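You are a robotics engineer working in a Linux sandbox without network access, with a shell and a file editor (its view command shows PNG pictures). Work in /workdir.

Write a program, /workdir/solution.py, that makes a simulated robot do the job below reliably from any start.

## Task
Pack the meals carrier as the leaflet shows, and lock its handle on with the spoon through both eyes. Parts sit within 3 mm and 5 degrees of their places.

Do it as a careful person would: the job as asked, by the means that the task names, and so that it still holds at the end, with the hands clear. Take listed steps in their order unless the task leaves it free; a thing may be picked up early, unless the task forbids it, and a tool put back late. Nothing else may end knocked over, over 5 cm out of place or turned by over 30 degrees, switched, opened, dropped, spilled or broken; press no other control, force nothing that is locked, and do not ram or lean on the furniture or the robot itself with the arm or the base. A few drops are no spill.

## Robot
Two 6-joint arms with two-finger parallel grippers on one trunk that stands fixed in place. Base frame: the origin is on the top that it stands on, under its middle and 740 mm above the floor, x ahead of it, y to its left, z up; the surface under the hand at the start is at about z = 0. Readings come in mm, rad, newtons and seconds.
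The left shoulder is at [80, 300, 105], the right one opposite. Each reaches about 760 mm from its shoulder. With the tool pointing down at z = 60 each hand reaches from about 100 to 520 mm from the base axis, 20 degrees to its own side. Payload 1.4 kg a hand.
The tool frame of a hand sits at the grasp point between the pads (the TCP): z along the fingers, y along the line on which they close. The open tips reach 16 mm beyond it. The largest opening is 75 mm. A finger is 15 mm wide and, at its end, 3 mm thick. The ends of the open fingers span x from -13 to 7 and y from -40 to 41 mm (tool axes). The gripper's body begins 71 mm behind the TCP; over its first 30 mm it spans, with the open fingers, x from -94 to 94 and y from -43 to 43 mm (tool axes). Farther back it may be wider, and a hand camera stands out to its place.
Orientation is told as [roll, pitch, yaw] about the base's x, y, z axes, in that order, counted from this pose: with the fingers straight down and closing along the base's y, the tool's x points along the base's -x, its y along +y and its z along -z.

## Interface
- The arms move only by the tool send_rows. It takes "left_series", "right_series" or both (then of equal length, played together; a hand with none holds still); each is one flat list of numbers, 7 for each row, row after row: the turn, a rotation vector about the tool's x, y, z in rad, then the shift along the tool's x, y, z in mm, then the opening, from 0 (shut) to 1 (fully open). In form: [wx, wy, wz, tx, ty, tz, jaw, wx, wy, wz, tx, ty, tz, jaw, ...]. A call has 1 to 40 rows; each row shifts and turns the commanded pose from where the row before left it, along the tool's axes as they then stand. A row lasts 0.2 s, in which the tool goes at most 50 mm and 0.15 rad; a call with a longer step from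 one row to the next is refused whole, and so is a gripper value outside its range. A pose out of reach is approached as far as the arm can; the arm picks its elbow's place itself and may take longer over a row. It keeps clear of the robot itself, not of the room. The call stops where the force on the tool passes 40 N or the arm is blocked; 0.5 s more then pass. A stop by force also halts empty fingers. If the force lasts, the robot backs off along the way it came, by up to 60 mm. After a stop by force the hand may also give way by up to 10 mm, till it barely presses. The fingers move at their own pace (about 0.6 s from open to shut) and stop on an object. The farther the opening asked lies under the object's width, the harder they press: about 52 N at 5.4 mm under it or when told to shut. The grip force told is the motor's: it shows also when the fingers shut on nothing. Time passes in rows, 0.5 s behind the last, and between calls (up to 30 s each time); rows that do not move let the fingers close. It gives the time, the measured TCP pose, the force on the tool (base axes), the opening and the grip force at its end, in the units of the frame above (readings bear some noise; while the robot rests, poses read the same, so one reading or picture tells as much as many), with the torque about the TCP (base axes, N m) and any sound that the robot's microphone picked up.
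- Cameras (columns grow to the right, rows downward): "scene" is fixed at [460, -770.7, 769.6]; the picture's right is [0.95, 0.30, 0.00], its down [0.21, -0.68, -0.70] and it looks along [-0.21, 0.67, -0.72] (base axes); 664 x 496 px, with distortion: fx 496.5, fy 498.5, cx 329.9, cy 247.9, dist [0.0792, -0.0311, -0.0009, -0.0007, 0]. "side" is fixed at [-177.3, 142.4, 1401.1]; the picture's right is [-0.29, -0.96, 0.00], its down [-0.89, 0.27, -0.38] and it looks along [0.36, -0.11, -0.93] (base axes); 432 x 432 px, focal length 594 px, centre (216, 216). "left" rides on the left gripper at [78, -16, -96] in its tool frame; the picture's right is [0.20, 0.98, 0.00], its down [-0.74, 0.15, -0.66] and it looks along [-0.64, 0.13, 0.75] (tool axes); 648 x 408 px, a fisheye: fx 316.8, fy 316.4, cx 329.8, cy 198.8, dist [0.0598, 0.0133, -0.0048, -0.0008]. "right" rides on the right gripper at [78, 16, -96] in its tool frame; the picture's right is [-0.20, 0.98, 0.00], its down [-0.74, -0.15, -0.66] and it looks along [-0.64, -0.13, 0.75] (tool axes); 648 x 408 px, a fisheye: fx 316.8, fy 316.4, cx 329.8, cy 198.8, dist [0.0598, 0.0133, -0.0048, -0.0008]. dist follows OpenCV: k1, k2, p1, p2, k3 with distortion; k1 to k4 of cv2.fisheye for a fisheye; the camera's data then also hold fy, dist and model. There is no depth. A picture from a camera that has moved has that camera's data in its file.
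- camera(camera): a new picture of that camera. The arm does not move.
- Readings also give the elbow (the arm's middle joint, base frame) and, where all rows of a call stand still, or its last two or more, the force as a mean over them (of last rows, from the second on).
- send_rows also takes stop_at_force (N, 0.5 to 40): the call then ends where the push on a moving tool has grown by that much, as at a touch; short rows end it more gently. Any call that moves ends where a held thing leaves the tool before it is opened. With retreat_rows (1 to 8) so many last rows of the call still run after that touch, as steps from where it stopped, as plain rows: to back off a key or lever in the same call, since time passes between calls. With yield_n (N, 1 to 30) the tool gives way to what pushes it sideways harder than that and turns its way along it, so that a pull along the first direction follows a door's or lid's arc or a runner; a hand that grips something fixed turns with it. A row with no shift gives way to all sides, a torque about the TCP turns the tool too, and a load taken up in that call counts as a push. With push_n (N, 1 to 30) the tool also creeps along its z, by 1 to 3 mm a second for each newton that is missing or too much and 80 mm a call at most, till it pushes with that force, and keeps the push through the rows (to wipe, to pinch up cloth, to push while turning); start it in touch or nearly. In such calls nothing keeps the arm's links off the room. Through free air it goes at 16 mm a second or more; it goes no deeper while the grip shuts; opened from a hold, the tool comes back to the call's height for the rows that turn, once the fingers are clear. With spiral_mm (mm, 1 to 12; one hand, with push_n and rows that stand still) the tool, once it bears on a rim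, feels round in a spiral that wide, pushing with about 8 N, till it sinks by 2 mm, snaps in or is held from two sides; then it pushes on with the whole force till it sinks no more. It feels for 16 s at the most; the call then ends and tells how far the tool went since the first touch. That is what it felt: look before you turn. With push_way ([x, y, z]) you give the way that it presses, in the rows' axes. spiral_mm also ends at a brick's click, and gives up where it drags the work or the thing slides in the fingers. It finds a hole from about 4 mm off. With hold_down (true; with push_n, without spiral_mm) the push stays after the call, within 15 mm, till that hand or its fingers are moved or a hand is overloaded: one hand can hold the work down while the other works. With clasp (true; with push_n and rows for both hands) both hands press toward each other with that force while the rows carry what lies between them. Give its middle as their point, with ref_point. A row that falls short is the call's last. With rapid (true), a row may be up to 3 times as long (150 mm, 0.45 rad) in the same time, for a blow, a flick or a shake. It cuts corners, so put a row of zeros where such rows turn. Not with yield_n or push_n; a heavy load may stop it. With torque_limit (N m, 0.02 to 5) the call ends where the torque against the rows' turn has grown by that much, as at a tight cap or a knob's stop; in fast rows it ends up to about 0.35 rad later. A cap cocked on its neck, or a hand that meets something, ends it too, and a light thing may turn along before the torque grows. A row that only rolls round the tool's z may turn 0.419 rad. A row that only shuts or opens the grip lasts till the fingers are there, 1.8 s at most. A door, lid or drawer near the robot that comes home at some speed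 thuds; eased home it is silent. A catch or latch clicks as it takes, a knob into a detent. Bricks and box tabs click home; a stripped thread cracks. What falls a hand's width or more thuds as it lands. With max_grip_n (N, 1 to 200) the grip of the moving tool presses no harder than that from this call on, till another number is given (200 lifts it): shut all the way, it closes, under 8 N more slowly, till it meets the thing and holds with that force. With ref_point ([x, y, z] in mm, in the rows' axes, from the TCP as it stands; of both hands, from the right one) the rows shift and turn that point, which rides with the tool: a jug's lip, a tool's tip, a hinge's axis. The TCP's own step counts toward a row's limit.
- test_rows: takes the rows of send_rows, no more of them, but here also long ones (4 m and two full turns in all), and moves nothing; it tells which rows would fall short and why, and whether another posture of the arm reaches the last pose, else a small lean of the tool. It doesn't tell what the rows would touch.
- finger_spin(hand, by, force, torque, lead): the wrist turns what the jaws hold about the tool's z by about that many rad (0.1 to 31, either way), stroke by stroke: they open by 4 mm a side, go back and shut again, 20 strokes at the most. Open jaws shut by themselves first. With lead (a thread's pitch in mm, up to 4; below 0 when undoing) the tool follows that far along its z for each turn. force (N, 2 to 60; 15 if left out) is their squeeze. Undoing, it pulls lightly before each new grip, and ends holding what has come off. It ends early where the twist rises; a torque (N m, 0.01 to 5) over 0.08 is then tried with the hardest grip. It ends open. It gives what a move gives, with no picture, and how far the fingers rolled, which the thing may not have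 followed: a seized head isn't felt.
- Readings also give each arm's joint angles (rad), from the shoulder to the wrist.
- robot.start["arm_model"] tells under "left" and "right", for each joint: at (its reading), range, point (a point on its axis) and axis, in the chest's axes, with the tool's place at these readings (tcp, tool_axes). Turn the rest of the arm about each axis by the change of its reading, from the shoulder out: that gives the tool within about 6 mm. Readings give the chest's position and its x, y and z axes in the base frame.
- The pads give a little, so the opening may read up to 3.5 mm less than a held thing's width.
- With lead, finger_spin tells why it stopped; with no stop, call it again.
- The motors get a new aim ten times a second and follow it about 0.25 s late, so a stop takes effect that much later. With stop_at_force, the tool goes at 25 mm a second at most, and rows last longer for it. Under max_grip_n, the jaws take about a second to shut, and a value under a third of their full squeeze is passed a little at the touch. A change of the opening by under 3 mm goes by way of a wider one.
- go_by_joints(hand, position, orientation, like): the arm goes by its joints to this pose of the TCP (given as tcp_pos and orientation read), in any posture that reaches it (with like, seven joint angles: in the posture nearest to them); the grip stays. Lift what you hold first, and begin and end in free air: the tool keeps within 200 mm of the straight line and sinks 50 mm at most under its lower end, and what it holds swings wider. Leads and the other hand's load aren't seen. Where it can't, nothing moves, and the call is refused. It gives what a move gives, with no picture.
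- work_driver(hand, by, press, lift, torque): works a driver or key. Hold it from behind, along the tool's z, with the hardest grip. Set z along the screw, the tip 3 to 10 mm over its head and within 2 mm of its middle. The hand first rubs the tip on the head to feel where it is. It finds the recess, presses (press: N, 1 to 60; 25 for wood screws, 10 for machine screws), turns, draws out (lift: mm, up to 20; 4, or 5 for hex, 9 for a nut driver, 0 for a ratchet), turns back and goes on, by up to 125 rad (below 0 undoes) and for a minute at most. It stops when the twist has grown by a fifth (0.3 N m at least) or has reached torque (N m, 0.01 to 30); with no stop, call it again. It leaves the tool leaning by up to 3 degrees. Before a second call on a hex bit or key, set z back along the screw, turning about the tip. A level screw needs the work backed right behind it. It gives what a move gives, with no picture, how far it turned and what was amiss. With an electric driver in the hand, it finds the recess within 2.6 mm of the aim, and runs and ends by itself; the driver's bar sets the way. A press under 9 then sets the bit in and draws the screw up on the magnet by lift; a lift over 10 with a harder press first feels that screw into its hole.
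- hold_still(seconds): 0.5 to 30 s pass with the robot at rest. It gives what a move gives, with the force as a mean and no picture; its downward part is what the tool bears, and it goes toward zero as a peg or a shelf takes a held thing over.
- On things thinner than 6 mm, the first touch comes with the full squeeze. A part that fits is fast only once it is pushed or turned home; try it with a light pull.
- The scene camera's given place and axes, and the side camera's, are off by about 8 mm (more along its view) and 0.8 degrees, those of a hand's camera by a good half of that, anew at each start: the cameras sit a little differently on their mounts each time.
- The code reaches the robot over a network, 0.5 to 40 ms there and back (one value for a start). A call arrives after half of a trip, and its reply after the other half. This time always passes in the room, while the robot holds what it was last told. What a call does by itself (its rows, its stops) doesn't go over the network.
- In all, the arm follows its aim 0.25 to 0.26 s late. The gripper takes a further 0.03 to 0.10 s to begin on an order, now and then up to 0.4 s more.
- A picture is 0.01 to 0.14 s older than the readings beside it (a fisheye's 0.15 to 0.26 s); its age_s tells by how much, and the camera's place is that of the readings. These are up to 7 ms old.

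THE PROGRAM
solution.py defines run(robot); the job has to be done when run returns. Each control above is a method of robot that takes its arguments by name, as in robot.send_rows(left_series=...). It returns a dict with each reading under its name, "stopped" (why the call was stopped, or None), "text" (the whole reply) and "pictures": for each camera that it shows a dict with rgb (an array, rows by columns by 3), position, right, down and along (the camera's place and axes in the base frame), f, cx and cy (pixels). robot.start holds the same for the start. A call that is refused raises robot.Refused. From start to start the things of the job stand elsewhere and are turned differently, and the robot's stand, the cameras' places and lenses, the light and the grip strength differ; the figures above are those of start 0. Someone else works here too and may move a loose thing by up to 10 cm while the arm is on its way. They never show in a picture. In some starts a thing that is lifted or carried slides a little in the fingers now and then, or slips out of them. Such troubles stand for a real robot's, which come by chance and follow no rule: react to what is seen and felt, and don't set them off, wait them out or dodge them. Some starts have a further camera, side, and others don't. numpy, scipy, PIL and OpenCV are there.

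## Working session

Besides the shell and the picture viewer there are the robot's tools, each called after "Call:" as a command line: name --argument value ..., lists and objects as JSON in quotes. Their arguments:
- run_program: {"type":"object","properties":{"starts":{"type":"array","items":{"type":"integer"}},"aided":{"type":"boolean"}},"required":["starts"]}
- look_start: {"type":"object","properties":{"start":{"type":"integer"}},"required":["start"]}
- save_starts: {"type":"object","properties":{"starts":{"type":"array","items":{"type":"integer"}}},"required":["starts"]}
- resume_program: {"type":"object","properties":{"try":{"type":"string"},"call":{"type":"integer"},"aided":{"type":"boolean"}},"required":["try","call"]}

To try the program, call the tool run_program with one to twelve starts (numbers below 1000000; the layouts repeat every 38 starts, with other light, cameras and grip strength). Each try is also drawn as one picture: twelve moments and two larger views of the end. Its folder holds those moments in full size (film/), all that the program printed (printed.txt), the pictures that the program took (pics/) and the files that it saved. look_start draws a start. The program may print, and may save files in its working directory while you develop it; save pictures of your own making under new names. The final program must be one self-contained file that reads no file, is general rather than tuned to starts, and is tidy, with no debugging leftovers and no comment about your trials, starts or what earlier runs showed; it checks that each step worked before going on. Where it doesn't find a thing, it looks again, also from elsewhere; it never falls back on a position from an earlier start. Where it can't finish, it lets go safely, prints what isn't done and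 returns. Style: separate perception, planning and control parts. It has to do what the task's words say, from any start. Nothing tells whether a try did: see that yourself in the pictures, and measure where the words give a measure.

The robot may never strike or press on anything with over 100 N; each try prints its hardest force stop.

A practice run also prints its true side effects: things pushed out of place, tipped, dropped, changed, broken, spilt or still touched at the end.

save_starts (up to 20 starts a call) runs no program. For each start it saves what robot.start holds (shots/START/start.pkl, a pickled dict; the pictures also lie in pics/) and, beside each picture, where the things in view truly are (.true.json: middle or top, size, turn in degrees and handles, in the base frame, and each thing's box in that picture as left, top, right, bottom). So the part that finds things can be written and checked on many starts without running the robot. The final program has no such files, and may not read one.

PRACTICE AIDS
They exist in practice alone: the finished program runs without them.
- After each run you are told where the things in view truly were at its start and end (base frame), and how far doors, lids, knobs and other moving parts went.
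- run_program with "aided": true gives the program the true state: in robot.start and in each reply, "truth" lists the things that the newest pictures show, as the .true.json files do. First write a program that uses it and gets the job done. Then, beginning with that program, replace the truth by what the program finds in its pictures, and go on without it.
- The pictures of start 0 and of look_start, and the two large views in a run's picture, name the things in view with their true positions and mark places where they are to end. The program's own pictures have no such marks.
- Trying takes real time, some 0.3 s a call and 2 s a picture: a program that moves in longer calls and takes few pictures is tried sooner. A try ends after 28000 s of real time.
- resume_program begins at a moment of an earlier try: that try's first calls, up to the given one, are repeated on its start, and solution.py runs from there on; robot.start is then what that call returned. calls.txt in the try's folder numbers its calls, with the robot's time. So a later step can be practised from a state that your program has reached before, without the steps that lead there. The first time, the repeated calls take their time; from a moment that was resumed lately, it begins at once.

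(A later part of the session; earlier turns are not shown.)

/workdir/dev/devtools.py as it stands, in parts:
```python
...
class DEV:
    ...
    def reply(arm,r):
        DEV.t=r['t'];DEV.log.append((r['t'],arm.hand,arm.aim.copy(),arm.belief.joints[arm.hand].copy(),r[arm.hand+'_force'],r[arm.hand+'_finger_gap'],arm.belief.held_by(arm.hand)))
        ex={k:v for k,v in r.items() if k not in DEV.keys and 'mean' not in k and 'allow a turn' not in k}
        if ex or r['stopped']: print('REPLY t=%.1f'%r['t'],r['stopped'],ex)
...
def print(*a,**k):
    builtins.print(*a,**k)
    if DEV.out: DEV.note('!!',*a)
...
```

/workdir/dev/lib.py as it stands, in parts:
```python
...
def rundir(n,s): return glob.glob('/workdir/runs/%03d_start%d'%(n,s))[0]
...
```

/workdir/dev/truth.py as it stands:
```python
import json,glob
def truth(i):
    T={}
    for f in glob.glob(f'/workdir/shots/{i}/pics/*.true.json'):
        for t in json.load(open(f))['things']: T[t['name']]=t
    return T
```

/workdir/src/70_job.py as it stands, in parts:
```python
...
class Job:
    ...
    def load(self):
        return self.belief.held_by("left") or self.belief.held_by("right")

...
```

Call:
run_program --starts '[107,145,132,133,64,65,66,67,68,70,73,74]' --aided true

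```text
start 107: the program ran to its end; ended at 1145 s after 833 calls; force stops 0; side effects: none; picture: runs/024_start107/film.png
truly, at the start (base frame, mm): carrier frame middle [183.0, 339.0, 111.0], turned 161.0 degrees; boiled rice tin middle [148.0, 479.0, 24.0], turned -106.0 degrees; dal tin middle [124.0, 132.0, 24.0], turned 146.0 degrees; chicken curry tin middle [310.0, 638.0, 24.0], turned 169.0 degrees; empty tin middle [171.0, -60.0, 24.0], turned 14.0 degrees; pickle cup middle [345.0, 255.0, 14.0], turned 38.0 degrees; carrier lid middle [517.0, 579.0, 12.0], turned -93.0 degrees; carrier handle middle [386.0, 386.0, 30.0], turned -120.0 degrees; locking spoon middle [455.0, 85.0, 24.0], turned -66.0 degrees; dough roll middle [170.0, -440.0, 37.0], turned -90.0 degrees; steel saucer middle [170.0, -440.0, 6.0], turned -90.0 degrees; spoon rest middle [454.0, 87.0, 12.0], turned -66.0 degrees
truly, at the end (base frame, mm): carrier frame middle [302.0, 60.0, 110.0], turned 77.0 degrees; boiled rice tin middle [303.0, 60.0, 29.0], turned 102.0 degrees; dal tin middle [303.0, 60.0, 71.0], turned 84.0 degrees; chicken curry tin middle [303.0, 59.0, 113.0], turned 47.0 degrees; empty tin middle [303.0, 59.0, 155.0], turned 10.0 degrees; pickle cup middle [303.0, 59.0, 149.0], turned 34.0 degrees; carrier lid middle [304.0, 59.0, 185.0], turned -137.0 degrees; carrier handle middle [302.0, 59.0, 227.0], turned -103.0 degrees; locking spoon middle [296.0, 42.0, 201.0], turned -103.0 degrees; dough roll middle [170.0, -440.0, 37.0], turned -90.0 degrees; steel saucer middle [170.0, -440.0, 6.0], turned -90.0 degrees; leaflet middle [657.0, 281.0, 133.0], turned -95.0 degrees; spoon rest middle [454.0, 87.0, 12.0], turned -66.0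 degrees
stops so far': 1}
REPLY t=1021.9 None {'stops so far': 1}
REPLY t=1026.8 None {'stops so far': 1}
REPLY t=1028.5 None {'stops so far': 1}
REPLY t=1029.4 None {'stops so far': 1}
REPLY t=1030.4 None {'stops so far': 1}
REPLY t=1031.3 None {'stops so far': 1}
REPLY t=1032.3 None {'stops so far': 1}
REPLY t=1037.1 None {'stops so far': 1}
REPLY t=1042.0 None {'stops so far': 1}
REPLY t=1043.8 None {'stops so far': 1}
REPLY t=1044.7 None {'stops so far': 1}
REPLY t=1048.1 None {'stops so far': 1}
REPLY t=1049.1 None {'stops so far': 1}
REPLY t=1050.0 None {'stops so far': 1}
REPLY t=1051.0 None {'stops so far': 1}
REPLY t=1051.9 None {'stops so far': 1}
REPLY t=1052.9 None {'stops so far': 1}
REPLY t=1053.8 None {'stops so far': 1}
REPLY t=1054.8 None {'stops so far': 1}
REPLY t=1055.8 None {'stops so far': 1}
REPLY t=1061.8 None {'stops so far': 1}
REPLY t=1067.7 None {'stops so far': 1}
REPLY t=1069.3 None {'stops so far': 1}
REPLY t=1070.2 None {'stops so far': 1}
REPLY t=1071.2 None {'stops so far': 1}
REPLY t=1072.2 None {'stops so far': 1}
REPLY t=1073.2 None {'stops so far': 1}
REPLY t=1077.9 None {'stops so far': 1}
REPLY t=1083.0 None {'stops so far': 1}
REPLY t=1084.6 None {'stops so far': 1}
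REPLY t=1085.5 None {'stops so far': 1}
REPLY t=1086.5 None {'stops so far': 1}
REPLY t=1087.4 None {'stops so far': 1}
REPLY t=1091.9 None {'stops so far': 1}
REPLY t=1098.4 None {'stops so far': 1}
REPLY t=1099.8 None {'stops so far': 1}
REPLY t=1104.5 None {'stops so far': 1}
REPLY t=1110.5 None {'stops so far': 1}
REPLY t=1112.0 None {'stops so far': 1}
REPLY t=1113.4 None {'stops so far': 1}
REPLY t=1114.3 None {'stops so far': 1}
REPLY t=1115.3 None {'stops so far': 1}
REPLY t=1116.2 None {'stops so far': 1}
REPLY t=1117.2 None {'stops so far': 1}
REPLY t=1121.6 None {'stops so far': 1}
REPLY t=1126.4 None {'stops so far': 1}
REPLY t=1127.8 None {'stops so far': 1}
REPLY t=1128.8 None {'stops so far': 1}
REPLY t=1129.8 None {'stops so far': 1}
REPLY t=1130.7 None {'stops so far': 1}
REPLY t=1131.7 None {'stops so far': 1}
REPLY t=1132.6 None {'stops so far': 1}
REPLY t=1133.6 None {'stops so far': 1}
REPLY t=1134.5 None {'stops so far': 1}
REPLY t=1135.5 None {'stops so far': 1}
REPLY t=1136.4 None {'stops so far': 1}
REPLY t=1137.4 None {'stops so far': 1}
REPLY t=1140.0 None {'stops so far': 1}
REPLY t=1143.3 None {'stops so far': 1}
REPLY t=1144.7 None {'stops so far': 1}
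The carrier is packed and locked.
END t=1145 real 2004 cpu 301 pics 219 calls 833

start 145: the program ran to its end; ended at 2222 s after 931 calls; force stops 0; side effects: none; picture: runs/024_start145/film.png
truly, at the start (base frame, mm): carrier frame middle [177.0, 343.0, 119.0], turned 153.0 degrees; boiled rice tin middle [148.0, 479.0, 24.0], turned -106.0 degrees; dal tin middle [124.0, 132.0, 24.0], turned 146.0 degrees; chicken curry tin middle [310.0, 638.0, 24.0], turned 169.0 degrees; empty tin middle [171.0, -60.0, 24.0], turned 14.0 degrees; pickle cup middle [345.0, 255.0, 14.0], turned 38.0 degrees; carrier lid middle [517.0, 579.0, 12.0], turned -93.0 degrees; carrier handle middle [386.0, 386.0, 30.0], turned -120.0 degrees; locking spoon middle [455.0, 85.0, 24.0], turned -66.0 degrees; dough roll middle [170.0, -440.0, 37.0], turned -90.0 degrees; steel saucer middle [170.0, -440.0, 6.0], turned -90.0 degrees; spoon rest middle [454.0, 87.0, 12.0], turned -66.0 degrees; slotted die middle [20.0, -467.0, 28.0], turned -90.0 degrees; die rest middle [20.0, -510.0, 13.0], turned -90.0 degrees
truly, at the end (base frame, mm): carrier frame middle [313.0, 47.0, 110.0], turned -106.0 degrees; boiled rice tin middle [314.0, 46.0, 29.0], turned 98.0 degrees; dal tin middle [314.0, 47.0, 71.0], turned 80.0 degrees; chicken curry tin middle [314.0, 47.0, 113.0], turned 46.0 degrees; empty tin middle [313.0, 47.0, 155.0], turned 17.0 degrees; pickle cup middle [155.0, 23.0, 23.0], turned 37.0 degrees; carrier lid middle [517.0, 579.0, 12.0], turned -93.0 degrees; carrier handle middle [386.0, 386.0, 30.0], turned -120.0 degrees; locking spoon middle [455.0, 85.0, 24.0], turned -66.0 degrees; dough roll middle [170.0, -440.0, 37.0], turned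 -90.0 degrees; steel saucer middle [170.0, -440.0, 6.0], turned -90.0 degrees; leaflet middle [657.0, 281.0, 133.0], turned -95.0 degrees; spoon rest middle [454.0, 87.0, 12.0], turned -66.0 degrees
one {'stops so far': 4}
REPLY t=1822.5 None {'stops so far': 4}
REPLY t=1832.0 None {'stops so far': 4}
REPLY t=1840.1 None {'stops so far': 4}
REPLY t=1843.3 None {'stops so far': 4}
REPLY t=1850.1 None {'stops so far': 4}
REPLY t=1858.7 None {'stops so far': 4}
REPLY t=1869.6 None {'stops so far': 4}
REPLY t=1874.2 None {'stops so far': 4}
Setback: not found: cup
REPLY t=1900.7 None {'stops so far': 4}
REPLY t=1901.4 None {'stops so far': 4}
REPLY t=1906.8 None {'stops so far': 4}
REPLY t=1910.0 None {'stops so far': 4}
REPLY t=1915.7 None {'stops so far': 4}
REPLY t=1920.0 None {'stops so far': 4}
REPLY t=1926.9 None {'stops so far': 4}
REPLY t=1931.3 None {'stops so far': 4}
REPLY t=1934.0 None {'stops so far': 4}
REPLY t=1940.1 None {'stops so far': 4}
REPLY t=1949.1 None {'stops so far': 4}
REPLY t=1949.8 None {'stops so far': 4}
REPLY t=1954.0 None {'stops so far': 4}
REPLY t=1958.1 None {'stops so far': 4}
REPLY t=1964.1 None {'stops so far': 4}
REPLY t=1968.2 None {'stops so far': 4}
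REPLY t=1975.0 None {'stops so far': 4}
REPLY t=1981.9 None {'stops so far': 4}
REPLY t=1988.9 None {'stops so far': 4}
REPLY t=1995.5 None {'stops so far': 4}
REPLY t=2003.2 None {'stops so far': 4}
REPLY t=2008.9 None {'stops so far': 4}
REPLY t=2021.0 None {'stops so far': 4}
REPLY t=2028.5 None {'stops so far': 4}
Setback: not found: cup
REPLY t=2059.5 None {'stops so far': 4}
REPLY t=2060.2 None {'stops so far': 4}
REPLY t=2065.8 None {'stops so far': 4}
REPLY t=2071.5 None {'stops so far': 4}
REPLY t=2077.0 None {'stops so far': 4}
REPLY t=2082.1 None {'stops so far': 4}
REPLY t=2085.7 None {'stops so far': 4}
REPLY t=2090.8 None {'stops so far': 4}
REPLY t=2094.5 None {'stops so far': 4}
REPLY t=2098.4 None {'stops so far': 4}
REPLY t=2106.8 None {'stops so far': 4}
REPLY t=2107.5 None {'stops so far': 4}
REPLY t=2111.9 None {'stops so far': 4}
REPLY t=2115.4 None {'stops so far': 4}
REPLY t=2121.5 None {'stops so far': 4}
REPLY t=2127.6 None {'stops so far': 4}
REPLY t=2133.7 None {'stops so far': 4}
REPLY t=2139.1 None {'stops so far': 4}
REPLY t=2145.0 None {'stops so far': 4}
REPLY t=2150.4 None {'stops so far': 4}
REPLY t=2156.9 None {'stops so far': 4}
REPLY t=2166.1 None {'stops so far': 4}
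REPLY t=2172.6 None {'stops so far': 4}
REPLY t=2182.5 None {'stops so far': 4}
Setback: not found: cup
REPLY t=2217.1 None {'stops so far': 4}
REPLY t=2222.2 None {'stops so far': 4}
Not packed: cup, lid, handle, spoon
END t=2222 real 3497 cpu 955 pics 322 calls 931

start 132: the program ran to its end; ended at 785 s after 625 calls; force stops 0; side effects: none; picture: runs/024_start132/film.png
truly, at the start (base frame, mm): carrier frame middle [219.0, -2.0, 110.0], turned 32.0 degrees; boiled rice tin middle [224.0, 165.0, 24.0], turned -94.0 degrees; dal tin middle [267.0, -205.0, 24.0], turned -136.0 degrees; chicken curry tin middle [266.0, 330.0, 24.0], turned -43.0 degrees; empty tin middle [355.0, -400.0, 24.0], turned -178.0 degrees; pickle cup middle [396.0, -140.0, 14.0], turned 117.0 degrees; carrier lid middle [445.0, 379.0, 12.0], turned 27.0 degrees; carrier handle middle [426.0, 54.0, 30.0], turned -136.0 degrees; locking spoon middle [486.0, -214.0, 24.0], turned -91.0 degrees; spoon rest middle [486.0, -212.0, 12.0], turned -91.0 degrees; leaflet middle [636.0, -2.0, 133.0], turned -90.0 degrees
truly, at the end (base frame, mm): carrier frame middle [283.0, 42.0, 110.0], turned 62.0 degrees; boiled rice tin middle [284.0, 43.0, 29.0], turned -20.0 degrees; dal tin middle [284.0, 43.0, 71.0], turned -83.0 degrees; chicken curry tin middle [284.0, 41.0, 113.0], turned -150.0 degrees; empty tin middle [285.0, 41.0, 155.0], turned -75.0 degrees; pickle cup middle [284.0, 43.0, 149.0], turned 150.0 degrees; carrier lid middle [284.0, 40.0, 185.0], turned -10.0 degrees; carrier handle middle [284.0, 41.0, 227.0], turned -118.0 degrees; locking spoon middle [274.0, 26.0, 201.0], turned -117.0 degrees; spoon rest middle [486.0, -212.0, 12.0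], turned -91.0 degrees
The carrier is packed and locked.
END t=785 real 1445 cpu 175 pics 153 calls 625

start 133: the program ran to its end; ended at 800 s after 602 calls; force stops 0; side effects: none; picture: runs/024_start133/film.png
truly, at the start (base frame, mm): carrier frame middle [229.0, 165.0, 110.0], turned 13.0 degrees; boiled rice tin middle [273.0, 333.0, 24.0], turned 97.0 degrees; dal tin middle [85.0, 111.0, 24.0], turned -85.0 degrees; chicken curry tin middle [188.0, 487.0, 24.0], turned -166.0 degrees; empty tin middle [291.0, -9.0, 24.0], turned 34.0 degrees; pickle cup middle [395.0, 118.0, 14.0], turned 57.0 degrees; carrier lid middle [538.0, 494.0, 12.0], turned -43.0 degrees; carrier handle middle [411.0, 275.0, 30.0], turned -107.0 degrees; locking spoon middle [440.0, -122.0, 24.0], turned -102.0 degrees; spoon rest middle [440.0, -120.0, 12.0], turned -102.0 degrees; leaflet middle [623.0, 165.0, 133.0], turned -99.0 degrees; dough roll middle [170.0, -540.0, 37.0], turned -90.0 degrees; steel saucer middle [170.0, -540.0, 6.0], turned -90.0 degrees
truly, at the end (base frame, mm): carrier frame middle [251.0, 159.0, 110.0], turned 87.0 degrees; boiled rice tin middle [251.0, 159.0, 29.0], turned 143.0 degrees; dal tin middle [251.0, 159.0, 71.0], turned -68.0 degrees; chicken curry tin middle [250.0, 159.0, 113.0], turned 71.0 degrees; empty tin middle [251.0, 159.0, 155.0], turned 32.0 degrees; pickle cup middle [252.0, 158.0, 149.0], turned 114.0 degrees; carrier lid middle [251.0, 159.0, 185.0], turned -75.0 degrees; carrier handle middle [251.0, 158.0, 227.0], turned -93.0 degrees; locking spoon middle [250.0, 143.0, 201.0], turned -92.0 degrees; spoon rest middle [440.0, -120.0, 12.0], turned -102.0 degrees; leaflet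 middle [623.0, 165.0, 133.0], turned -99.0 degrees; dough roll middle [170.0, -540.0, 37.0], turned -90.0 degrees; steel saucer middle [170.0, -540.0, 6.0], turned -90.0 degrees
Setback: the spoon does not sit right
The carrier is packed and locked.
END t=800 real 1413 cpu 164 pics 146 calls 602

start 64: the program ran to its end; ended at 900 s after 713 calls; force stops 0; side effects: none; picture: runs/024_start64/film.png
truly, at the start (base frame, mm): carrier frame middle [246.0, 12.0, 110.0], turned -177.0 degrees; boiled rice tin middle [235.0, 184.0, 24.0], turned -142.0 degrees; dal tin middle [189.0, -133.0, 24.0], turned -2.0 degrees; chicken curry tin middle [196.0, 369.0, 24.0], turned -121.0 degrees; empty tin middle [304.0, -367.0, 24.0], turned -124.0 degrees; pickle cup middle [376.0, -103.0, 14.0], turned -136.0 degrees; carrier lid middle [581.0, 302.0, 12.0], turned -13.0 degrees; carrier handle middle [420.0, 117.0, 30.0], turned 175.0 degrees; locking spoon middle [484.0, -183.0, 24.0], turned -104.0 degrees; spoon rest middle [484.0, -181.0, 12.0], turned -104.0 degrees; leaflet middle [655.0, -14.0, 133.0], turned -96.0 degrees
truly, at the end (base frame, mm): carrier frame middle [322.0, 9.0, 110.0], turned -138.0 degrees; boiled rice tin middle [322.0, 10.0, 29.0], turned -129.0 degrees; dal tin middle [322.0, 9.0, 71.0], turned 7.0 degrees; chicken curry tin middle [323.0, 8.0, 113.0], turned 82.0 degrees; empty tin middle [322.0, 8.0, 155.0], turned -42.0 degrees; pickle cup middle [322.0, 9.0, 149.0], turned 156.0 degrees; carrier lid middle [323.0, 9.0, 185.0], turned -62.0 degrees; carrier handle middle [322.0, 8.0, 227.0], turned -138.0 degrees; locking spoon middle [307.0, -3.0, 201.0], turned -137.0 degrees; spoon rest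 middle [484.0, -181.0, 12.0], turned -104.0 degrees
Setback: the cup does not sit right
The carrier is packed and locked.
END t=900 real 1557 cpu 174 pics 175 calls 713

start 65: the program ran to its end; ended at 817 s after 633 calls; force stops 0; side effects: none; picture: runs/024_start65/film.png
truly, at the start (base frame, mm): carrier frame middle [308.0, 52.0, 110.0], turned -94.0 degrees; boiled rice tin middle [146.0, 88.0, 24.0], turned 171.0 degrees; dal tin middle [198.0, -106.0, 24.0], turned -90.0 degrees; chicken curry tin middle [289.0, 301.0, 24.0], turned -74.0 degrees; empty tin middle [320.0, -270.0, 24.0], turned 51.0 degrees; pickle cup middle [439.0, 27.0, 14.0], turned -5.0 degrees; carrier lid middle [473.0, 399.0, 12.0], turned -110.0 degrees; carrier handle middle [429.0, 149.0, 30.0], turned 84.0 degrees; locking spoon middle [450.0, -145.0, 24.0], turned -90.0 degrees; spoon rest middle [450.0, -143.0, 12.0], turned -90.0 degrees; leaflet middle [629.0, -25.0, 133.0], turned -85.0 degrees; dough roll middle [170.0, -640.0, 37.0], turned -90.0 degrees; steel saucer middle [170.0, -640.0, 6.0], turned -90.0 degrees
truly, at the end (base frame, mm): carrier frame middle [303.0, 65.0, 110.0], turned -117.0 degrees; boiled rice tin middle [303.0, 66.0, 29.0], turned -154.0 degrees; dal tin middle [304.0, 65.0, 71.0], turned -78.0 degrees; chicken curry tin middle [304.0, 64.0, 113.0], turned -164.0 degrees; empty tin middle [304.0, 64.0, 155.0], turned 93.0 degrees; pickle cup middle [303.0, 65.0, 149.0], turned 8.0 degrees; carrier lid middle [304.0, 64.0, 185.0], turned -138.0 degrees; carrier handle middle [303.0, 64.0, 227.0], turned 63.0 degrees; locking spoon middle [295.0, 49.0, 201.0], turned -117.0 degrees; spoon rest middle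 [450.0, -143.0, 12.0], turned -90.0 degrees
The carrier is packed and locked.
END t=817 real 1441 cpu 152 pics 155 calls 633

start 66: the program ran to its end; ended at 1003 s after 868 calls; force stops 0; side effects: none; picture: runs/024_start66/film.png
truly, at the start (base frame, mm): carrier frame middle [199.0, -30.0, 110.0], turned -176.0 degrees; boiled rice tin middle [239.0, 122.0, 24.0], turned -72.0 degrees; dal tin middle [183.0, -181.0, 24.0], turned -62.0 degrees; chicken curry tin middle [258.0, 386.0, 24.0], turned -81.0 degrees; empty tin middle [343.0, -331.0, 24.0], turned 100.0 degrees; pickle cup middle [369.0, -155.0, 14.0], turned 53.0 degrees; carrier lid middle [475.0, 318.0, 12.0], turned -172.0 degrees; carrier handle middle [412.0, 47.0, 30.0], turned -105.0 degrees; locking spoon middle [442.0, -253.0, 24.0], turned -90.0 degrees; spoon rest middle [442.0, -251.0, 12.0], turned -90.0 degrees; leaflet middle [627.0, -108.0, 133.0], turned -103.0 degrees
truly, at the end (base frame, mm): carrier frame middle [421.0, 129.0, 110.0], turned -124.0 degrees; boiled rice tin middle [422.0, 128.0, 29.0], turned -18.0 degrees; dal tin middle [422.0, 128.0, 71.0], turned 33.0 degrees; chicken curry tin middle [423.0, 128.0, 113.0], turned -126.0 degrees; empty tin middle [422.0, 128.0, 155.0], turned -141.0 degrees; pickle cup middle [423.0, 128.0, 149.0], turned 109.0 degrees; carrier lid middle [422.0, 128.0, 185.0], turned 154.0 degrees; carrier handle middle [421.0, 128.0, 227.0], turned -124.0 degrees; locking spoon middle [409.0, 113.0, 201.0], turned -124.0 degrees; spoon rest middle [442.0, -251.0, 12.0], turned -90.0 degrees; leaflet middle [627.0, -108.0, 133.0], turned -103.0 degrees
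Setback: there is no way for the empty tin as it is held
Setback: there is no way for the empty tin as it is held
Setback: there is no way for the empty tin as it is held
The carrier is packed and locked.
END t=1003 real 1739 cpu 189 pics 224 calls 868

start 67: the program ran to its end; ended at 936 s after 762 calls; force stops 0; side effects: none; picture: runs/024_start67/film.png
truly, at the start (base frame, mm): carrier frame middle [180.0, -118.0, 110.0], turned -163.0 degrees; boiled rice tin middle [134.0, 137.0, 24.0], turned -110.0 degrees; dal tin middle [414.0, -127.0, 24.0], turned 100.0 degrees; chicken curry tin middle [288.0, 344.0, 24.0], turned 44.0 degrees; empty tin middle [281.0, -436.0, 24.0], turned 123.0 degrees; pickle cup middle [198.0, -268.0, 14.0], turned -26.0 degrees; carrier lid middle [539.0, 232.0, 12.0], turned 60.0 degrees; carrier handle middle [373.0, 40.0, 30.0], turned 103.0 degrees; locking spoon middle [452.0, -349.0, 24.0], turned -101.0 degrees; spoon rest middle [452.0, -347.0, 12.0], turned -101.0 degrees; leaflet middle [622.0, -110.0, 133.0], turned -91.0 degrees
truly, at the end (base frame, mm): carrier frame middle [315.0, 173.0, 110.0], turned -135.0 degrees; boiled rice tin middle [315.0, 172.0, 29.0], turned -35.0 degrees; dal tin middle [315.0, 172.0, 71.0], turned 157.0 degrees; chicken curry tin middle [315.0, 172.0, 113.0], turned 38.0 degrees; empty tin middle [316.0, 173.0, 155.0], turned -150.0 degrees; pickle cup middle [316.0, 172.0, 149.0], turned 70.0 degrees; carrier lid middle [316.0, 172.0, 185.0], turned 25.0 degrees; carrier handle middle [315.0, 173.0, 227.0], turned 45.0 degrees; locking spoon middle [301.0, 159.0, 201.0], turned -135.0 degrees; spoon rest middle [452.0, -347.0, 12.0], turned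 -101.0 degrees; leaflet middle [622.0, -110.0, 133.0], turned -91.0 degrees
Setback: the left hand does not come into line
The carrier is packed and locked.
END t=936 real 1724 cpu 198 pics 185 calls 762

start 68: the program ran to its end; ended at 841 s after 688 calls; force stops 0; side effects: none; picture: runs/024_start68/film.png
truly, at the start (base frame, mm): carrier frame middle [229.0, -174.0, 110.0], turned 145.0 degrees; boiled rice tin middle [156.0, -6.0, 24.0], turned 120.0 degrees; dal tin middle [241.0, -335.0, 24.0], turned -105.0 degrees; chicken curry tin middle [264.0, 234.0, 24.0], turned -100.0 degrees; empty tin middle [226.0, -536.0, 24.0], turned 119.0 degrees; pickle cup middle [455.0, -119.0, 14.0], turned -34.0 degrees; carrier lid middle [501.0, 268.0, 12.0], turned -33.0 degrees; carrier handle middle [330.0, -27.0, 30.0], turned 2.0 degrees; locking spoon middle [431.0, -358.0, 24.0], turned -99.0 degrees; spoon rest middle [431.0, -356.0, 12.0], turned -99.0 degrees; leaflet middle [628.0, -222.0, 133.0], turned -89.0 degrees
truly, at the end (base frame, mm): carrier frame middle [413.0, 80.0, 110.0], turned -141.0 degrees; boiled rice tin middle [414.0, 79.0, 29.0], turned -173.0 degrees; dal tin middle [413.0, 80.0, 71.0], turned -65.0 degrees; chicken curry tin middle [413.0, 79.0, 113.0], turned -52.0 degrees; empty tin middle [413.0, 79.0, 155.0], turned -121.0 degrees; pickle cup middle [414.0, 80.0, 149.0], turned -18.0 degrees; carrier lid middle [414.0, 79.0, 185.0], turned -84.0 degrees; carrier handle middle [414.0, 81.0, 227.0], turned 38.0 degrees; locking spoon middle [399.0, 70.0, 201.0], turned -141.0 degrees; spoon rest middle [431.0, -356.0, 12.0], turned -99.0 degrees; leaflet middle [628.0, -222.0, 133.0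], turned -89.0 degrees
The carrier is packed and locked.
END t=841 real 1526 cpu 171 pics 167 calls 688

start 70: the program ran to its end; ended at 995 s after 771 calls; force stops 0; side effects: none; picture: runs/024_start70/film.png
truly, at the start (base frame, mm): carrier frame middle [188.0, 99.0, 110.0], turned -72.0 degrees; boiled rice tin middle [188.0, 274.0, 24.0], turned -96.0 degrees; dal tin middle [186.0, -128.0, 24.0], turned 108.0 degrees; chicken curry tin middle [326.0, 405.0, 24.0], turned 88.0 degrees; empty tin middle [326.0, -365.0, 24.0], turned -117.0 degrees; pickle cup middle [623.0, -202.0, 14.0], turned 164.0 degrees; carrier lid middle [528.0, 439.0, 12.0], turned -36.0 degrees; carrier handle middle [388.0, 182.0, 30.0], turned 174.0 degrees; locking spoon middle [405.0, -168.0, 24.0], turned -103.0 degrees; spoon rest middle [405.0, -166.0, 12.0], turned -103.0 degrees; leaflet middle [613.0, 113.0, 133.0], turned -92.0 degrees; dough roll middle [170.0, -640.0, 37.0], turned -90.0 degrees; steel saucer middle [170.0, -640.0, 6.0], turned -90.0 degrees
truly, at the end (base frame, mm): carrier frame middle [352.0, 31.0, 110.0], turned -140.0 degrees; boiled rice tin middle [353.0, 31.0, 29.0], turned -105.0 degrees; dal tin middle [352.0, 32.0, 71.0], turned 117.0 degrees; chicken curry tin middle [353.0, 32.0, 113.0], turned 87.0 degrees; empty tin middle [353.0, 32.0, 155.0], turned -47.0 degrees; pickle cup middle [351.0, 33.0, 149.0], turned -176.0 degrees; carrier lid middle [353.0, 31.0, 185.0], turned -96.0 degrees; carrier handle middle [352.0, 30.0, 227.0], turned -140.0 degrees; locking spoon middle [339.0, 19.0, 201.0], turned -140.0 degrees; spoon rest middle [405.0, -166.0, 12.0], turned -103.0 degrees; leaflet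 middle [613.0, 113.0, 133.0], turned -92.0 degrees
REPLY t=345.6 stopped in row 2 (left hand): the held thing left the tool; the commanded pose is now the measured one {'stopped in row 2 (left hand)': 'the held thing left the tool; the commanded pose is now the measured one'}
Setback: the left arm stopped: stopped in row 2 (left hand): the held thing left the tool; the commanded pose is now the measured one
Setback: the right hand does not come into line
The carrier is packed and locked.
END t=995 real 1679 cpu 162 pics 189 calls 771

start 73: the program ran to its end; ended at 820 s after 634 calls; force stops 0; side effects: none; picture: runs/024_start73/film.png
truly, at the start (base frame, mm): carrier frame middle [237.0, 7.0, 110.0], turned 39.0 degrees; boiled rice tin middle [197.0, 180.0, 24.0], turned -82.0 degrees; dal tin middle [219.0, -211.0, 24.0], turned 143.0 degrees; chicken curry tin middle [315.0, 370.0, 24.0], turned -83.0 degrees; empty tin middle [333.0, -434.0, 24.0], turned 137.0 degrees; pickle cup middle [390.0, -107.0, 14.0], turned -52.0 degrees; carrier lid middle [471.0, 310.0, 12.0], turned -1.0 degrees; carrier handle middle [414.0, 72.0, 30.0], turned 103.0 degrees; locking spoon middle [446.0, -280.0, 24.0], turned -94.0 degrees; spoon rest middle [446.0, -278.0, 12.0], turned -94.0 degrees; leaflet middle [620.0, -77.0, 133.0], turned -82.0 degrees
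truly, at the end (base frame, mm): carrier frame middle [230.0, 46.0, 110.0], turned 70.0 degrees; boiled rice tin middle [231.0, 45.0, 29.0], turned -142.0 degrees; dal tin middle [232.0, 46.0, 71.0], turned 153.0 degrees; chicken curry tin middle [231.0, 46.0, 113.0], turned 157.0 degrees; empty tin middle [231.0, 46.0, 155.0], turned -102.0 degrees; pickle cup middle [230.0, 47.0, 149.0], turned -12.0 degrees; carrier lid middle [230.0, 46.0, 185.0], turned -91.0 degrees; carrier handle middle [231.0, 48.0, 227.0], turned 69.0 degrees; locking spoon middle [224.0, 29.0, 201.0], turned -110.0 degrees; spoon rest middle [446.0, -278.0, 12.0], turned -94.0 degrees; leaflet middle [620.0, -77.0, 133.0], turned -82.0 degrees
The carrier is packed and locked.
END t=820 real 1474 cpu 165 pics 154 calls 634

start 74: the program ran to its end; ended at 764 s after 613 calls; force stops 0; side effects: none; picture: runs/024_start74/film.png
truly, at the start (base frame, mm): carrier frame middle [370.0, -53.0, 110.0], turned -11.0 degrees; boiled rice tin middle [124.0, 130.0, 24.0], turned 61.0 degrees; dal tin middle [147.0, -158.0, 24.0], turned 179.0 degrees; chicken curry tin middle [230.0, 351.0, 24.0], turned 66.0 degrees; empty tin middle [231.0, -308.0, 24.0], turned -156.0 degrees; pickle cup middle [185.0, -4.0, 14.0], turned 30.0 degrees; carrier lid middle [485.0, 301.0, 12.0], turned -36.0 degrees; carrier handle middle [324.0, 126.0, 30.0], turned 125.0 degrees; locking spoon middle [375.0, -333.0, 24.0], turned -104.0 degrees; spoon rest middle [376.0, -331.0, 12.0], turned -104.0 degrees; leaflet middle [606.0, -83.0, 133.0], turned -88.0 degrees
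truly, at the end (base frame, mm): carrier frame middle [422.0, -78.0, 110.0], turned 38.0 degrees; boiled rice tin middle [423.0, -78.0, 29.0], turned -53.0 degrees; dal tin middle [422.0, -77.0, 71.0], turned -164.0 degrees; chicken curry tin middle [423.0, -78.0, 113.0], turned -55.0 degrees; empty tin middle [422.0, -78.0, 155.0], turned -98.0 degrees; pickle cup middle [422.0, -78.0, 149.0], turned -1.0 degrees; carrier lid middle [422.0, -79.0, 185.0], turned -89.0 degrees; carrier handle middle [423.0, -78.0, 227.0], turned 37.0 degrees; locking spoon middle [407.0, -89.0, 201.0], turned -142.0 degrees; spoon rest middle [376.0, -331.0, 12.0], turned -104.0 degrees; leaflet middle [606.0, -83.0, 133.0], turned -88.0 degrees
The carrier is packed and locked.
END t=764 real 1459 cpu 162 pics 150 calls 613
```

```bash
cd /workdir; sed -i "s/and 'allow a turn' not in k}/and 'allow a turn' not in k and 'so far' not in k}/" dev/devtools.py; sed -i "s/| grep -v \"\$p\"/| grep -v \"None {'stops so\" | grep -v \"\$p\"/" dev/tr; for s in 107 145; do echo "-- $s"; W=210 dev/tr 24 $s 0 1000 0 | grep -v "gate\|== ck\|cost\|held \[\|SEATED" | head -42; done
```

```text
-- 107
 143 FOUND frame(176,428,-16)~88 dal t(124,134,0)~3 curry(311,641,0)~4 empty(171,-58,0)~1 cup(346,257,0)~3 lid(519,581,0)~4 handl(388,388,60)~4 spoon(457,86,-66)~3 rest(456,88,113)~3 leafl(659,282,-94)~3 missin
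 143 ERRAND frame [285.0 80.0 0.0 | 0.0 0.0 y-46.8]
 192 right grip 2.9
 194 !! REPLY t=193.6 stopped in row 2 (right hand): the arm was blocked; the commanded pose is now the measured one {'stops so far': 1, 'stopped in row 2 (right hand)': 'the arm was blocked; the commanded pose
 194 !! Setback: the right arm stopped: stopped in row 2 (right hand): the arm was blocked; the commanded pose is now the measured one
 241 FOUND frame(181,367,-16)~87 rice (148,482,0)~2 dal t(124,134,0)~3 curry(311,641,0)~3 empty(171,-58,0)~1 cup(346,257,0)~3 lid(519,581,0)~3 handl(388,388,60)~4 spoon(457,86,-66)~3 rest(456,88,113)~3 leafl(65
 241 ERRAND frame [285.0 80.0 0.0 | 0.0 0.0 y-46.8]
 291 layout tot 10.5 frame(285,80,-76) frame(300,60,76) [2.8 1.6 0.9 0.9 0.1 3.1 0.8 0.6 3.8]
 291 ERRAND frame [285.0 80.0 0.0 | 0.0 0.0 y-76.3]
 334 right grip 2.8
 372 ERRAND frame [300.0 60.0 0.0 | 0.0 0.0 y76.4]
 392 right grip 19.8
 434 layout tot 3.8 [1.4 0.9 0.9 0.1 3.1 0.9 0.6 3.8]
 434 ERRAND rice tin seat
 464 left grip 3.9
 530 ERRAND dal tin seat
 551 left grip 3.8
 600 ERRAND curry tin seat
 621 left grip 3.1
 694 ERRAND empty tin seat
 710 left grip 3.2
 756 ERRAND cup seat
 775 left grip 46.2
 820 ERRAND lid seat
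 841 left grip 36.4
 881 ERRAND handle seat
 899 left grip 14.0
 933 ERRAND spoon seat
 955 right grip 26.6
-- 145
 136 FOUND frame(176,419,152)~76 dal t(123,135,0)~3 curry(311,642,0)~5 empty(169,-57,0)~3 cup(345,257,0)~2 lid(519,581,0)~3 handl(387,388,60)~3 spoon(455,85,-66)~1 rest(454,88,113)~2 leafl(658,281,-94)~2 missin
 136 ERRAND frame [285.0 140.0 0.0 | 0.0 0.0 y152.8]
 187 right grip 2.9
 188 !! REPLY t=188.2 stopped in row 2 (right hand): the arm was blocked; the commanded pose is now the measured one {'stops so far': 1, 'stopped in row 2 (right hand)': 'the arm was blocked; the commanded pose
 188 !! Setback: the right arm stopped: stopped in row 2 (right hand): the arm was blocked; the commanded pose is now the measured one
 192 !! REPLY t=191.5 stopped in row 2 (right hand): the arm was blocked; the commanded pose is now the measured one {'stops so far': 2, 'stopped in row 2 (right hand)': 'the arm was blocked; the commanded pose
 192 !! Setback: the right arm stopped: stopped in row 2 (right hand): the arm was blocked; the commanded pose is now the measured one
 201 !! REPLY t=201.4 None {'the left upper arm leant on something, up to 13 N': '', 'stops so far': 2}
 209 !! REPLY t=208.6 None {'the left upper arm leant on something, up to 11 N': '', 'stops so far': 2}
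 216 !! REPLY t=215.7 None {'the left upper arm leant on something, up to 10 N': '', 'stops so far': 2}
 222 !! REPLY t=222.5 None {'the left upper arm leant on something, up to 6 N': '', 'stops so far': 2}
 228 FOUND frame(184,407,151)~77 dal t(123,134,0)~3 curry(311,642,0)~5 empty(169,-57,0)~3 cup(345,257,0)~2 lid(519,581,0)~3 handl(387,388,60)~3 spoon(455,86,-66)~1 rest(454,88,113)~2 leafl(658,282,-94)~2 missin
 228 !! Setback: not found: rice tin
 248 !! REPLY t=248.5 stopped in row 3 (right hand): the arm was blocked; the commanded pose is now the measured one {'stops so far': 3, 'stopped in row 3 (right hand)': 'the arm was blocked; the commanded pose
 248 !! Setback: the right arm stopped: stopped in row 3 (right hand): the arm was blocked; the commanded pose is now the measured one
 274 !! REPLY t=274.3 None {'the left upper arm leant on something, up to 9 N': '', 'stops so far': 3}
 282 !! REPLY t=282.1 None {'the left upper arm leant on something, up to 5 N': '', 'stops so far': 3}
 299 !! REPLY t=298.9 None {'the left upper arm leant on something, up to 6 N': '', 'stops so far': 3}
 299 FOUND frame(191,408,150)~77 dal t(123,134,0)~3 curry(311,642,0)~5 empty(169,-57,0)~3 cup(345,257,0)~2 lid(519,581,0)~3 handl(387,388,60)~3 spoon(455,86,-66)~1 rest(454,88,113)~2 leafl(658,282,-94)~2 missin
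 299 !! Setback: not found: rice tin
 314 !! REPLY t=314.1 stopped in row 3 (right hand): the arm was blocked; the commanded pose is now the measured one {'stops so far': 4, 'stopped in row 3 (right hand)': 'the arm was blocked; the commanded pose
 314 !! Setback: the right arm stopped: stopped in row 3 (right hand): the arm was blocked; the commanded pose is now the measured one
 417 FOUND frame(287,139,150)~2 rice (149,483,151)~4 dal t(123,135,0)~3 curry(311,642,0)~4 empty(169,-57,0)~3 cup(345,257,0)~2 lid(519,581,0)~3 handl(387,388,60)~3 spoon(455,86,-66)~1 rest(454,88,113)~2 leafl(6
 417 layout tot 9.9 frame(285,140,-179) frame(310,50,74) [2.9 1.1 0.9 0.9 0.1 3.1 0.9 0.6 3.4]
 417 ERRAND frame [285.0 140.0 0.0 | 0.0 0.0 y-179.7]
 466 right grip 2.9
 506 ERRAND frame [310.0 50.0 0.0 | 0.0 0.0 y74.5]
 528 left grip 2.9
 564 layout tot 5.7 [1.1 0.9 0.9 0.1 3.1 0.8 0.6 3.6]
 564 ERRAND rice tin seat
 592 left grip 3.6
 652 ERRAND dal tin seat
 670 left grip 3.9
 717 ERRAND curry tin seat
 740 left grip 3.1
 795 ERRAND empty tin seat
 814 right grip 3.1
 862 ERRAND cup seat
 884 left grip 46.0
 894 !! REPLY t=893.5 stopped in row 12 (left hand): the held thing left the tool; the commanded pose is now the measured one {'heard': 'thud', 'stops so far': 4, 'stopped in row 12 (left hand)': 'the held thin
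 894 !! Setback: the left arm stopped: stopped in row 12 (left hand): the held thing left the tool; the commanded pose is now the measured one
 910 !! Setback: the cup is not in the frame
```

```bash
cd /workdir; export OMP_NUM_THREADS=1 OPENBLAS_NUM_THREADS=1; W=130 dev/tr 24 107 176 212 2 | grep -v "guess\|REPLY"; W=130 dev/tr 24 145 180 193 2 | grep -v "guess\|REPLY"; W=130 dev/tr 24 145 884 1060 2 | grep -v "REPLY\|step" | head -50; cat > dev/t.py <<'E'
exec(open('/workdir/dev/lib.py').read())
for s,(a,b) in ((107,(188,200)),(145,(184,193))):
    log,steps,fits,gates=pickle.load(open(rundir(24,s)+'/log.pkl','rb'))
    for t,h,aim,q,f,g,held in log:
        if a<t<b: print(s,'%.1f'%t,h[0],((aim-q)*1e3).round(),f)
E
python dev/t.py
```

```text
 181 #20 r frame n86 sup 0.72 z2.3 d 4.3/0.4 W[177.1 428.8 43.0 | 4.7 -44.7 y-16.6] 
 181 #20 r cup n82 sup 0.89 z1.0 d 1.4/0.2 W[346.2 257.2 -0.2 | 0.1 0.0 y0.0] 
 181 #20 r handle n79 sup 0.94 z1.2 d 0.4/0.1 W[388.1 388.7 -0.2 | -0.0 -0.0 y60.3] 
 182 step r 14 S [0.5 0.3 0.8] miss [-1. 0.2 -0.5] turn 5
 183 step r 14 S [-0.1 0.8 -0.6] miss [-0.2 0.7 -1.3] turn 4
 184 step r 14 S [-0.1 0.8 -0.6] miss [ 0.2 -0.9 -0.2] turn 7
 185 step r 14 S [-0.1 0.8 -0.6] miss [-0.2 -0.1 -0. ] turn 4
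 185 #21 r frame n115 sup 0.84 z1.8 d 0.8/0.3 W[177.3 428.7 44.0 | 4.8 -44.6 y-16.6] 
 186 step r 14 S [-0.1 0.8 -0.6] miss [0.1 0.2 0.4] turn 6
 187 step r 14 S [-0.1 0.8 -0.6] miss [ 1.2 0.8 -0.4] turn 6
 188 step r 7 S [-0.1 0.8 -0.6] miss [ 0.5 -0.2 0.8] turn 6
 189 step r 7 S [-0.1 0.8 -0.6] miss [-0.6 -0.1 -0.3] turn 5
 189 #22 r frame n146 sup 0.91 z1.4 d 1.8/0.6 W[176.8 428.5 44.6 | 4.9 -44.5 y-16.3] 
 189 gate [ 0.7 -0.1 -0. ] 7
 192 right grip 2.9
 194 !! Setback: the right arm stopped: stopped in row 2 (right hand): the arm was blocked; the commanded pose is now the measured
 194 == ck1 call 61
 196 step r 14 S [ 0.1 -0.8 0.6] miss [-1.3 -1.6 0.5] turn 3
 197 step r 14 S [ 0.1 -0.8 0.6] miss [-0.8 0.7 -2.9] turn 8
 198 step r 14 S [ 0.1 -0.8 0.6] miss [-0.1 -1.1 0.1] turn 3
 199 step r 14 S [ 0.1 -0.8 0.6] miss [-0.9 -0.8 -0.7] turn 8
 200 step r 14 S [ 0.1 -0.8 0.6] miss [-0.2 -0.4 0.6] turn 3
 201 step r 14 S [ 0.1 -0.8 0.6] miss [ 0.4 -0.4 0.3] turn 4
 180 step r 14 S [-0. 0.7 -0.7] miss [-0.2 0. 1.1] turn 3
 180 #21 r frame n92 sup 0.89 z1.1 d 2.0/0.2 W[176.9 419.5 38.3 | 0.4 -38.2 y152.8] 
 181 step r 14 S [ 0. 0.7 -0.7] miss [-0. 0.8 -1.2] turn 4
 182 step r 14 S [ 0. 0.7 -0.7] miss [-1. -0.2 0.5] turn 5
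 183 step r 7 S [-0. 0.7 -0.8] miss [ 0.2 0.4 -1. ] turn 4
 184 step r 7 S [-0. 0.7 -0.8] miss [ 0.5 -0.2 -1.4] turn 3
 184 #22 r frame n118 sup 0.91 z0.6 d 1.6/0.3 W[176.8 419.4 38.5 | 0.4 -38.3 y152.8] 
 184 gate [ 0.8 -0.2 0.4] 7
 187 right grip 2.9
 188 !! Setback: the right arm stopped: stopped in row 2 (right hand): the arm was blocked; the commanded pose is now the measured
 188 == ck1 call 60
 192 !! Setback: the right arm stopped: stopped in row 2 (right hand): the arm was blocked; the commanded pose is now the measured
 192 == ck2 call 63
 884 left grip 46.0
 890 #143 l cup n73 sup 0.87 z0.6 d 1.3/0.6 W[345.4 256.7 79.3 | 0.7 0.0 y-0.1] 
 890 cost 2.7
 894 !! Setback: the left arm stopped: stopped in row 12 (left hand): the held thing left the tool; the commanded pose is now the 
 894 == ck13 call 552
 901 #144 l frame n137 sup 0.79 z3.4 d 1.0/0.7 W[312.8 50.1 0.1 | 0.2 0.1 y-105.6] 
 901 #144 l cup n104 sup 0.25 z2.4 d 6.8/8.4 [-12.1 -7.5 136.4 | -8.2 -1.8 y90.9] 
 910 #145 r frame n158 sup 0.89 z3.2 d 0.8/0.6 W[312.6 50.1 -0.0 | -0.2 -0.0 y-105.7] 
 910 #145 r cup n88 sup 0.19 z2.9 d 12.1/5.0 [-5.1 -9.7 144.6 | 3.8 -3.2 y90.7] 
 910 !! Setback: the cup is not in the frame
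 910 == ck14 call 561
 925 guess cup s0.12 (147,30) m0.00
 944 guess cup s0.17 (153,24) m0.00
 944 guess cup s0.12 (147,30) m0.00
 944 guess cup s0.08 (483,6) m0.00 t0.01 f-1.08/11
 944 guess cup s0.50 (512,240) m0.00 t0.00 f1.71/27
 944 guess cup s0.48 (389,25) m0.00 t0.00 f-0.62/28
 944 guess cup s0.46 (437,91) m0.00 t0.00 f1.11/7
 944 guess cup s0.45 (392,65) m0.00 t0.00 f-1.06/27
 944 guess cup s0.45 (429,66) m0.00 t0.08 f-0.80/39
 944 guess cup s0.36 (251,-10) m0.00
 944 guess cup s0.17 (153,24) m0.00
 944 guess cup s0.12 (147,30) m0.00
 944 guess cup s0.08 (483,6) m0.00 t0.00 f-1.14/11
1054 guess cup s0.17 (171,-480) m0.00 t0.04 f-0.90/28
1054 guess cup s0.16 (132,-477) m0.00 t0.04 f-2.04/11
1054 guess cup s0.14 (132,-612) m0.00 t0.05 f-1.26/26
1054 guess cup s0.11 (147,-501) m0.00 t0.02 f-0.53/18
1054 guess cup s0.10 (150,24) m0.00
1054 guess cup s0.09 (402,162) m0.00 t0.02 f-0.57/13
1054 guess cup s0.62 (761,-423) m0.00 t0.00 f-2.40/47
1054 guess cup s0.61 (769,-352) m0.00 t0.01 f-1.91/68
1054 guess cup s0.60 (54,-229) m0.00 t0.00 f-0.66/20
1054 guess cup s0.60 (782,-539) m0.00 t0.00 f-2.34/37
1054 guess cup s0.58 (765,-87) m0.00 t0.00 f-1.82/71
1054 guess cup s0.56 (316,-580) m0.00 t0.02 f-1.20/44
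1054 guess cup s0.17 (171,-480) m0.00 t0.04 f-0.88/28
1054 guess cup s0.16 (132,-477) m0.00 t0.04 f-2.03/11
1054 guess cup s0.14 (132,-612) m0.00 t0.06 f-1.17/38
1054 guess cup s0.11 (147,-501) m0.00 t0.02 f-0.53/18
1054 guess cup s0.10 (150,24) m0.00
1054 guess cup s0.09 (402,162) m0.00 t0.02 f-0.67/13
1054 FOUND frame(312,50,-105)~3 rice (313,49,-5)~3 dal t(313,49,-65)~3 curry(313,50,-125)~3 empty(312,49,4)~3 lid(519,581,0)~3 han
1054 !! Setback: not found: cup
1054 == ck15 call 607
107 188.3 r [ 3.  4. -9.  6. -0. -4.] [-0.8, -2.7, -0.5]
107 189.2 r [ 6.  4.  0. -3. 11.  3.] [0.0, -0.4, -0.2]
107 190.8 r [ 5.  4.  1. -5.  8.  1.] [-0.4, -0.4, 0.5]
107 192.1 r [ 3.  4.  1. -2.  7. -1.] [-0.4, -1.6, 0.5]
107 193.6 r [  2. -16. -20. -81.  -0.  25.] [0.1, -1.0, -1.0]
107 194.7 r [ 1. -0.  0.  1.  3. -0.] [-0.4, 0.2, 0.6]
107 195.5 r [  0. -19. -16. -76.  -5.  27.] [0.5, -1.1, -3.2]
107 196.5 r [ -1. -33.  -7. -77.  -7.  22.] [-0.1, 0.7, -3.2]
107 197.4 r [ -0. -26.  -9. -75. -11.  24.] [-0.3, 0.9, -2.3]
107 198.4 r [ -2. -32.  -6. -72. -12.  24.] [1.1, 2.2, -1.9]
107 199.3 r [ -2. -32.  -7. -66. -17.  23.] [0.1, 0.7, -2.0]
145 185.4 r [ 2.  3. -0. -5. -2.  3.] [-0.1, -0.7, 0.3]
145 186.7 r [ 2.  3. -0. -5. -2.  3.] [0.7, -0.1, 0.3]
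145 188.2 r [  4. -19. -19. -95.   1.  29.] [-0.5, 0.1, -0.8]
145 189.3 r [ 0.  0. -0.  1.  2.  0.] [0.0, -0.4, -0.6]
145 190.1 r [  1. -22. -18. -83.  -1.  30.] [-1.0, -0.7, -3.6]
145 191.5 r [ -4. -28. -19. -99.  -2.  33.] [0.7, -0.1, 0.8]
145 192.6 r [-1. -0.  1.  0. -2.  0.] [0.2, -1.0, -0.7]
```

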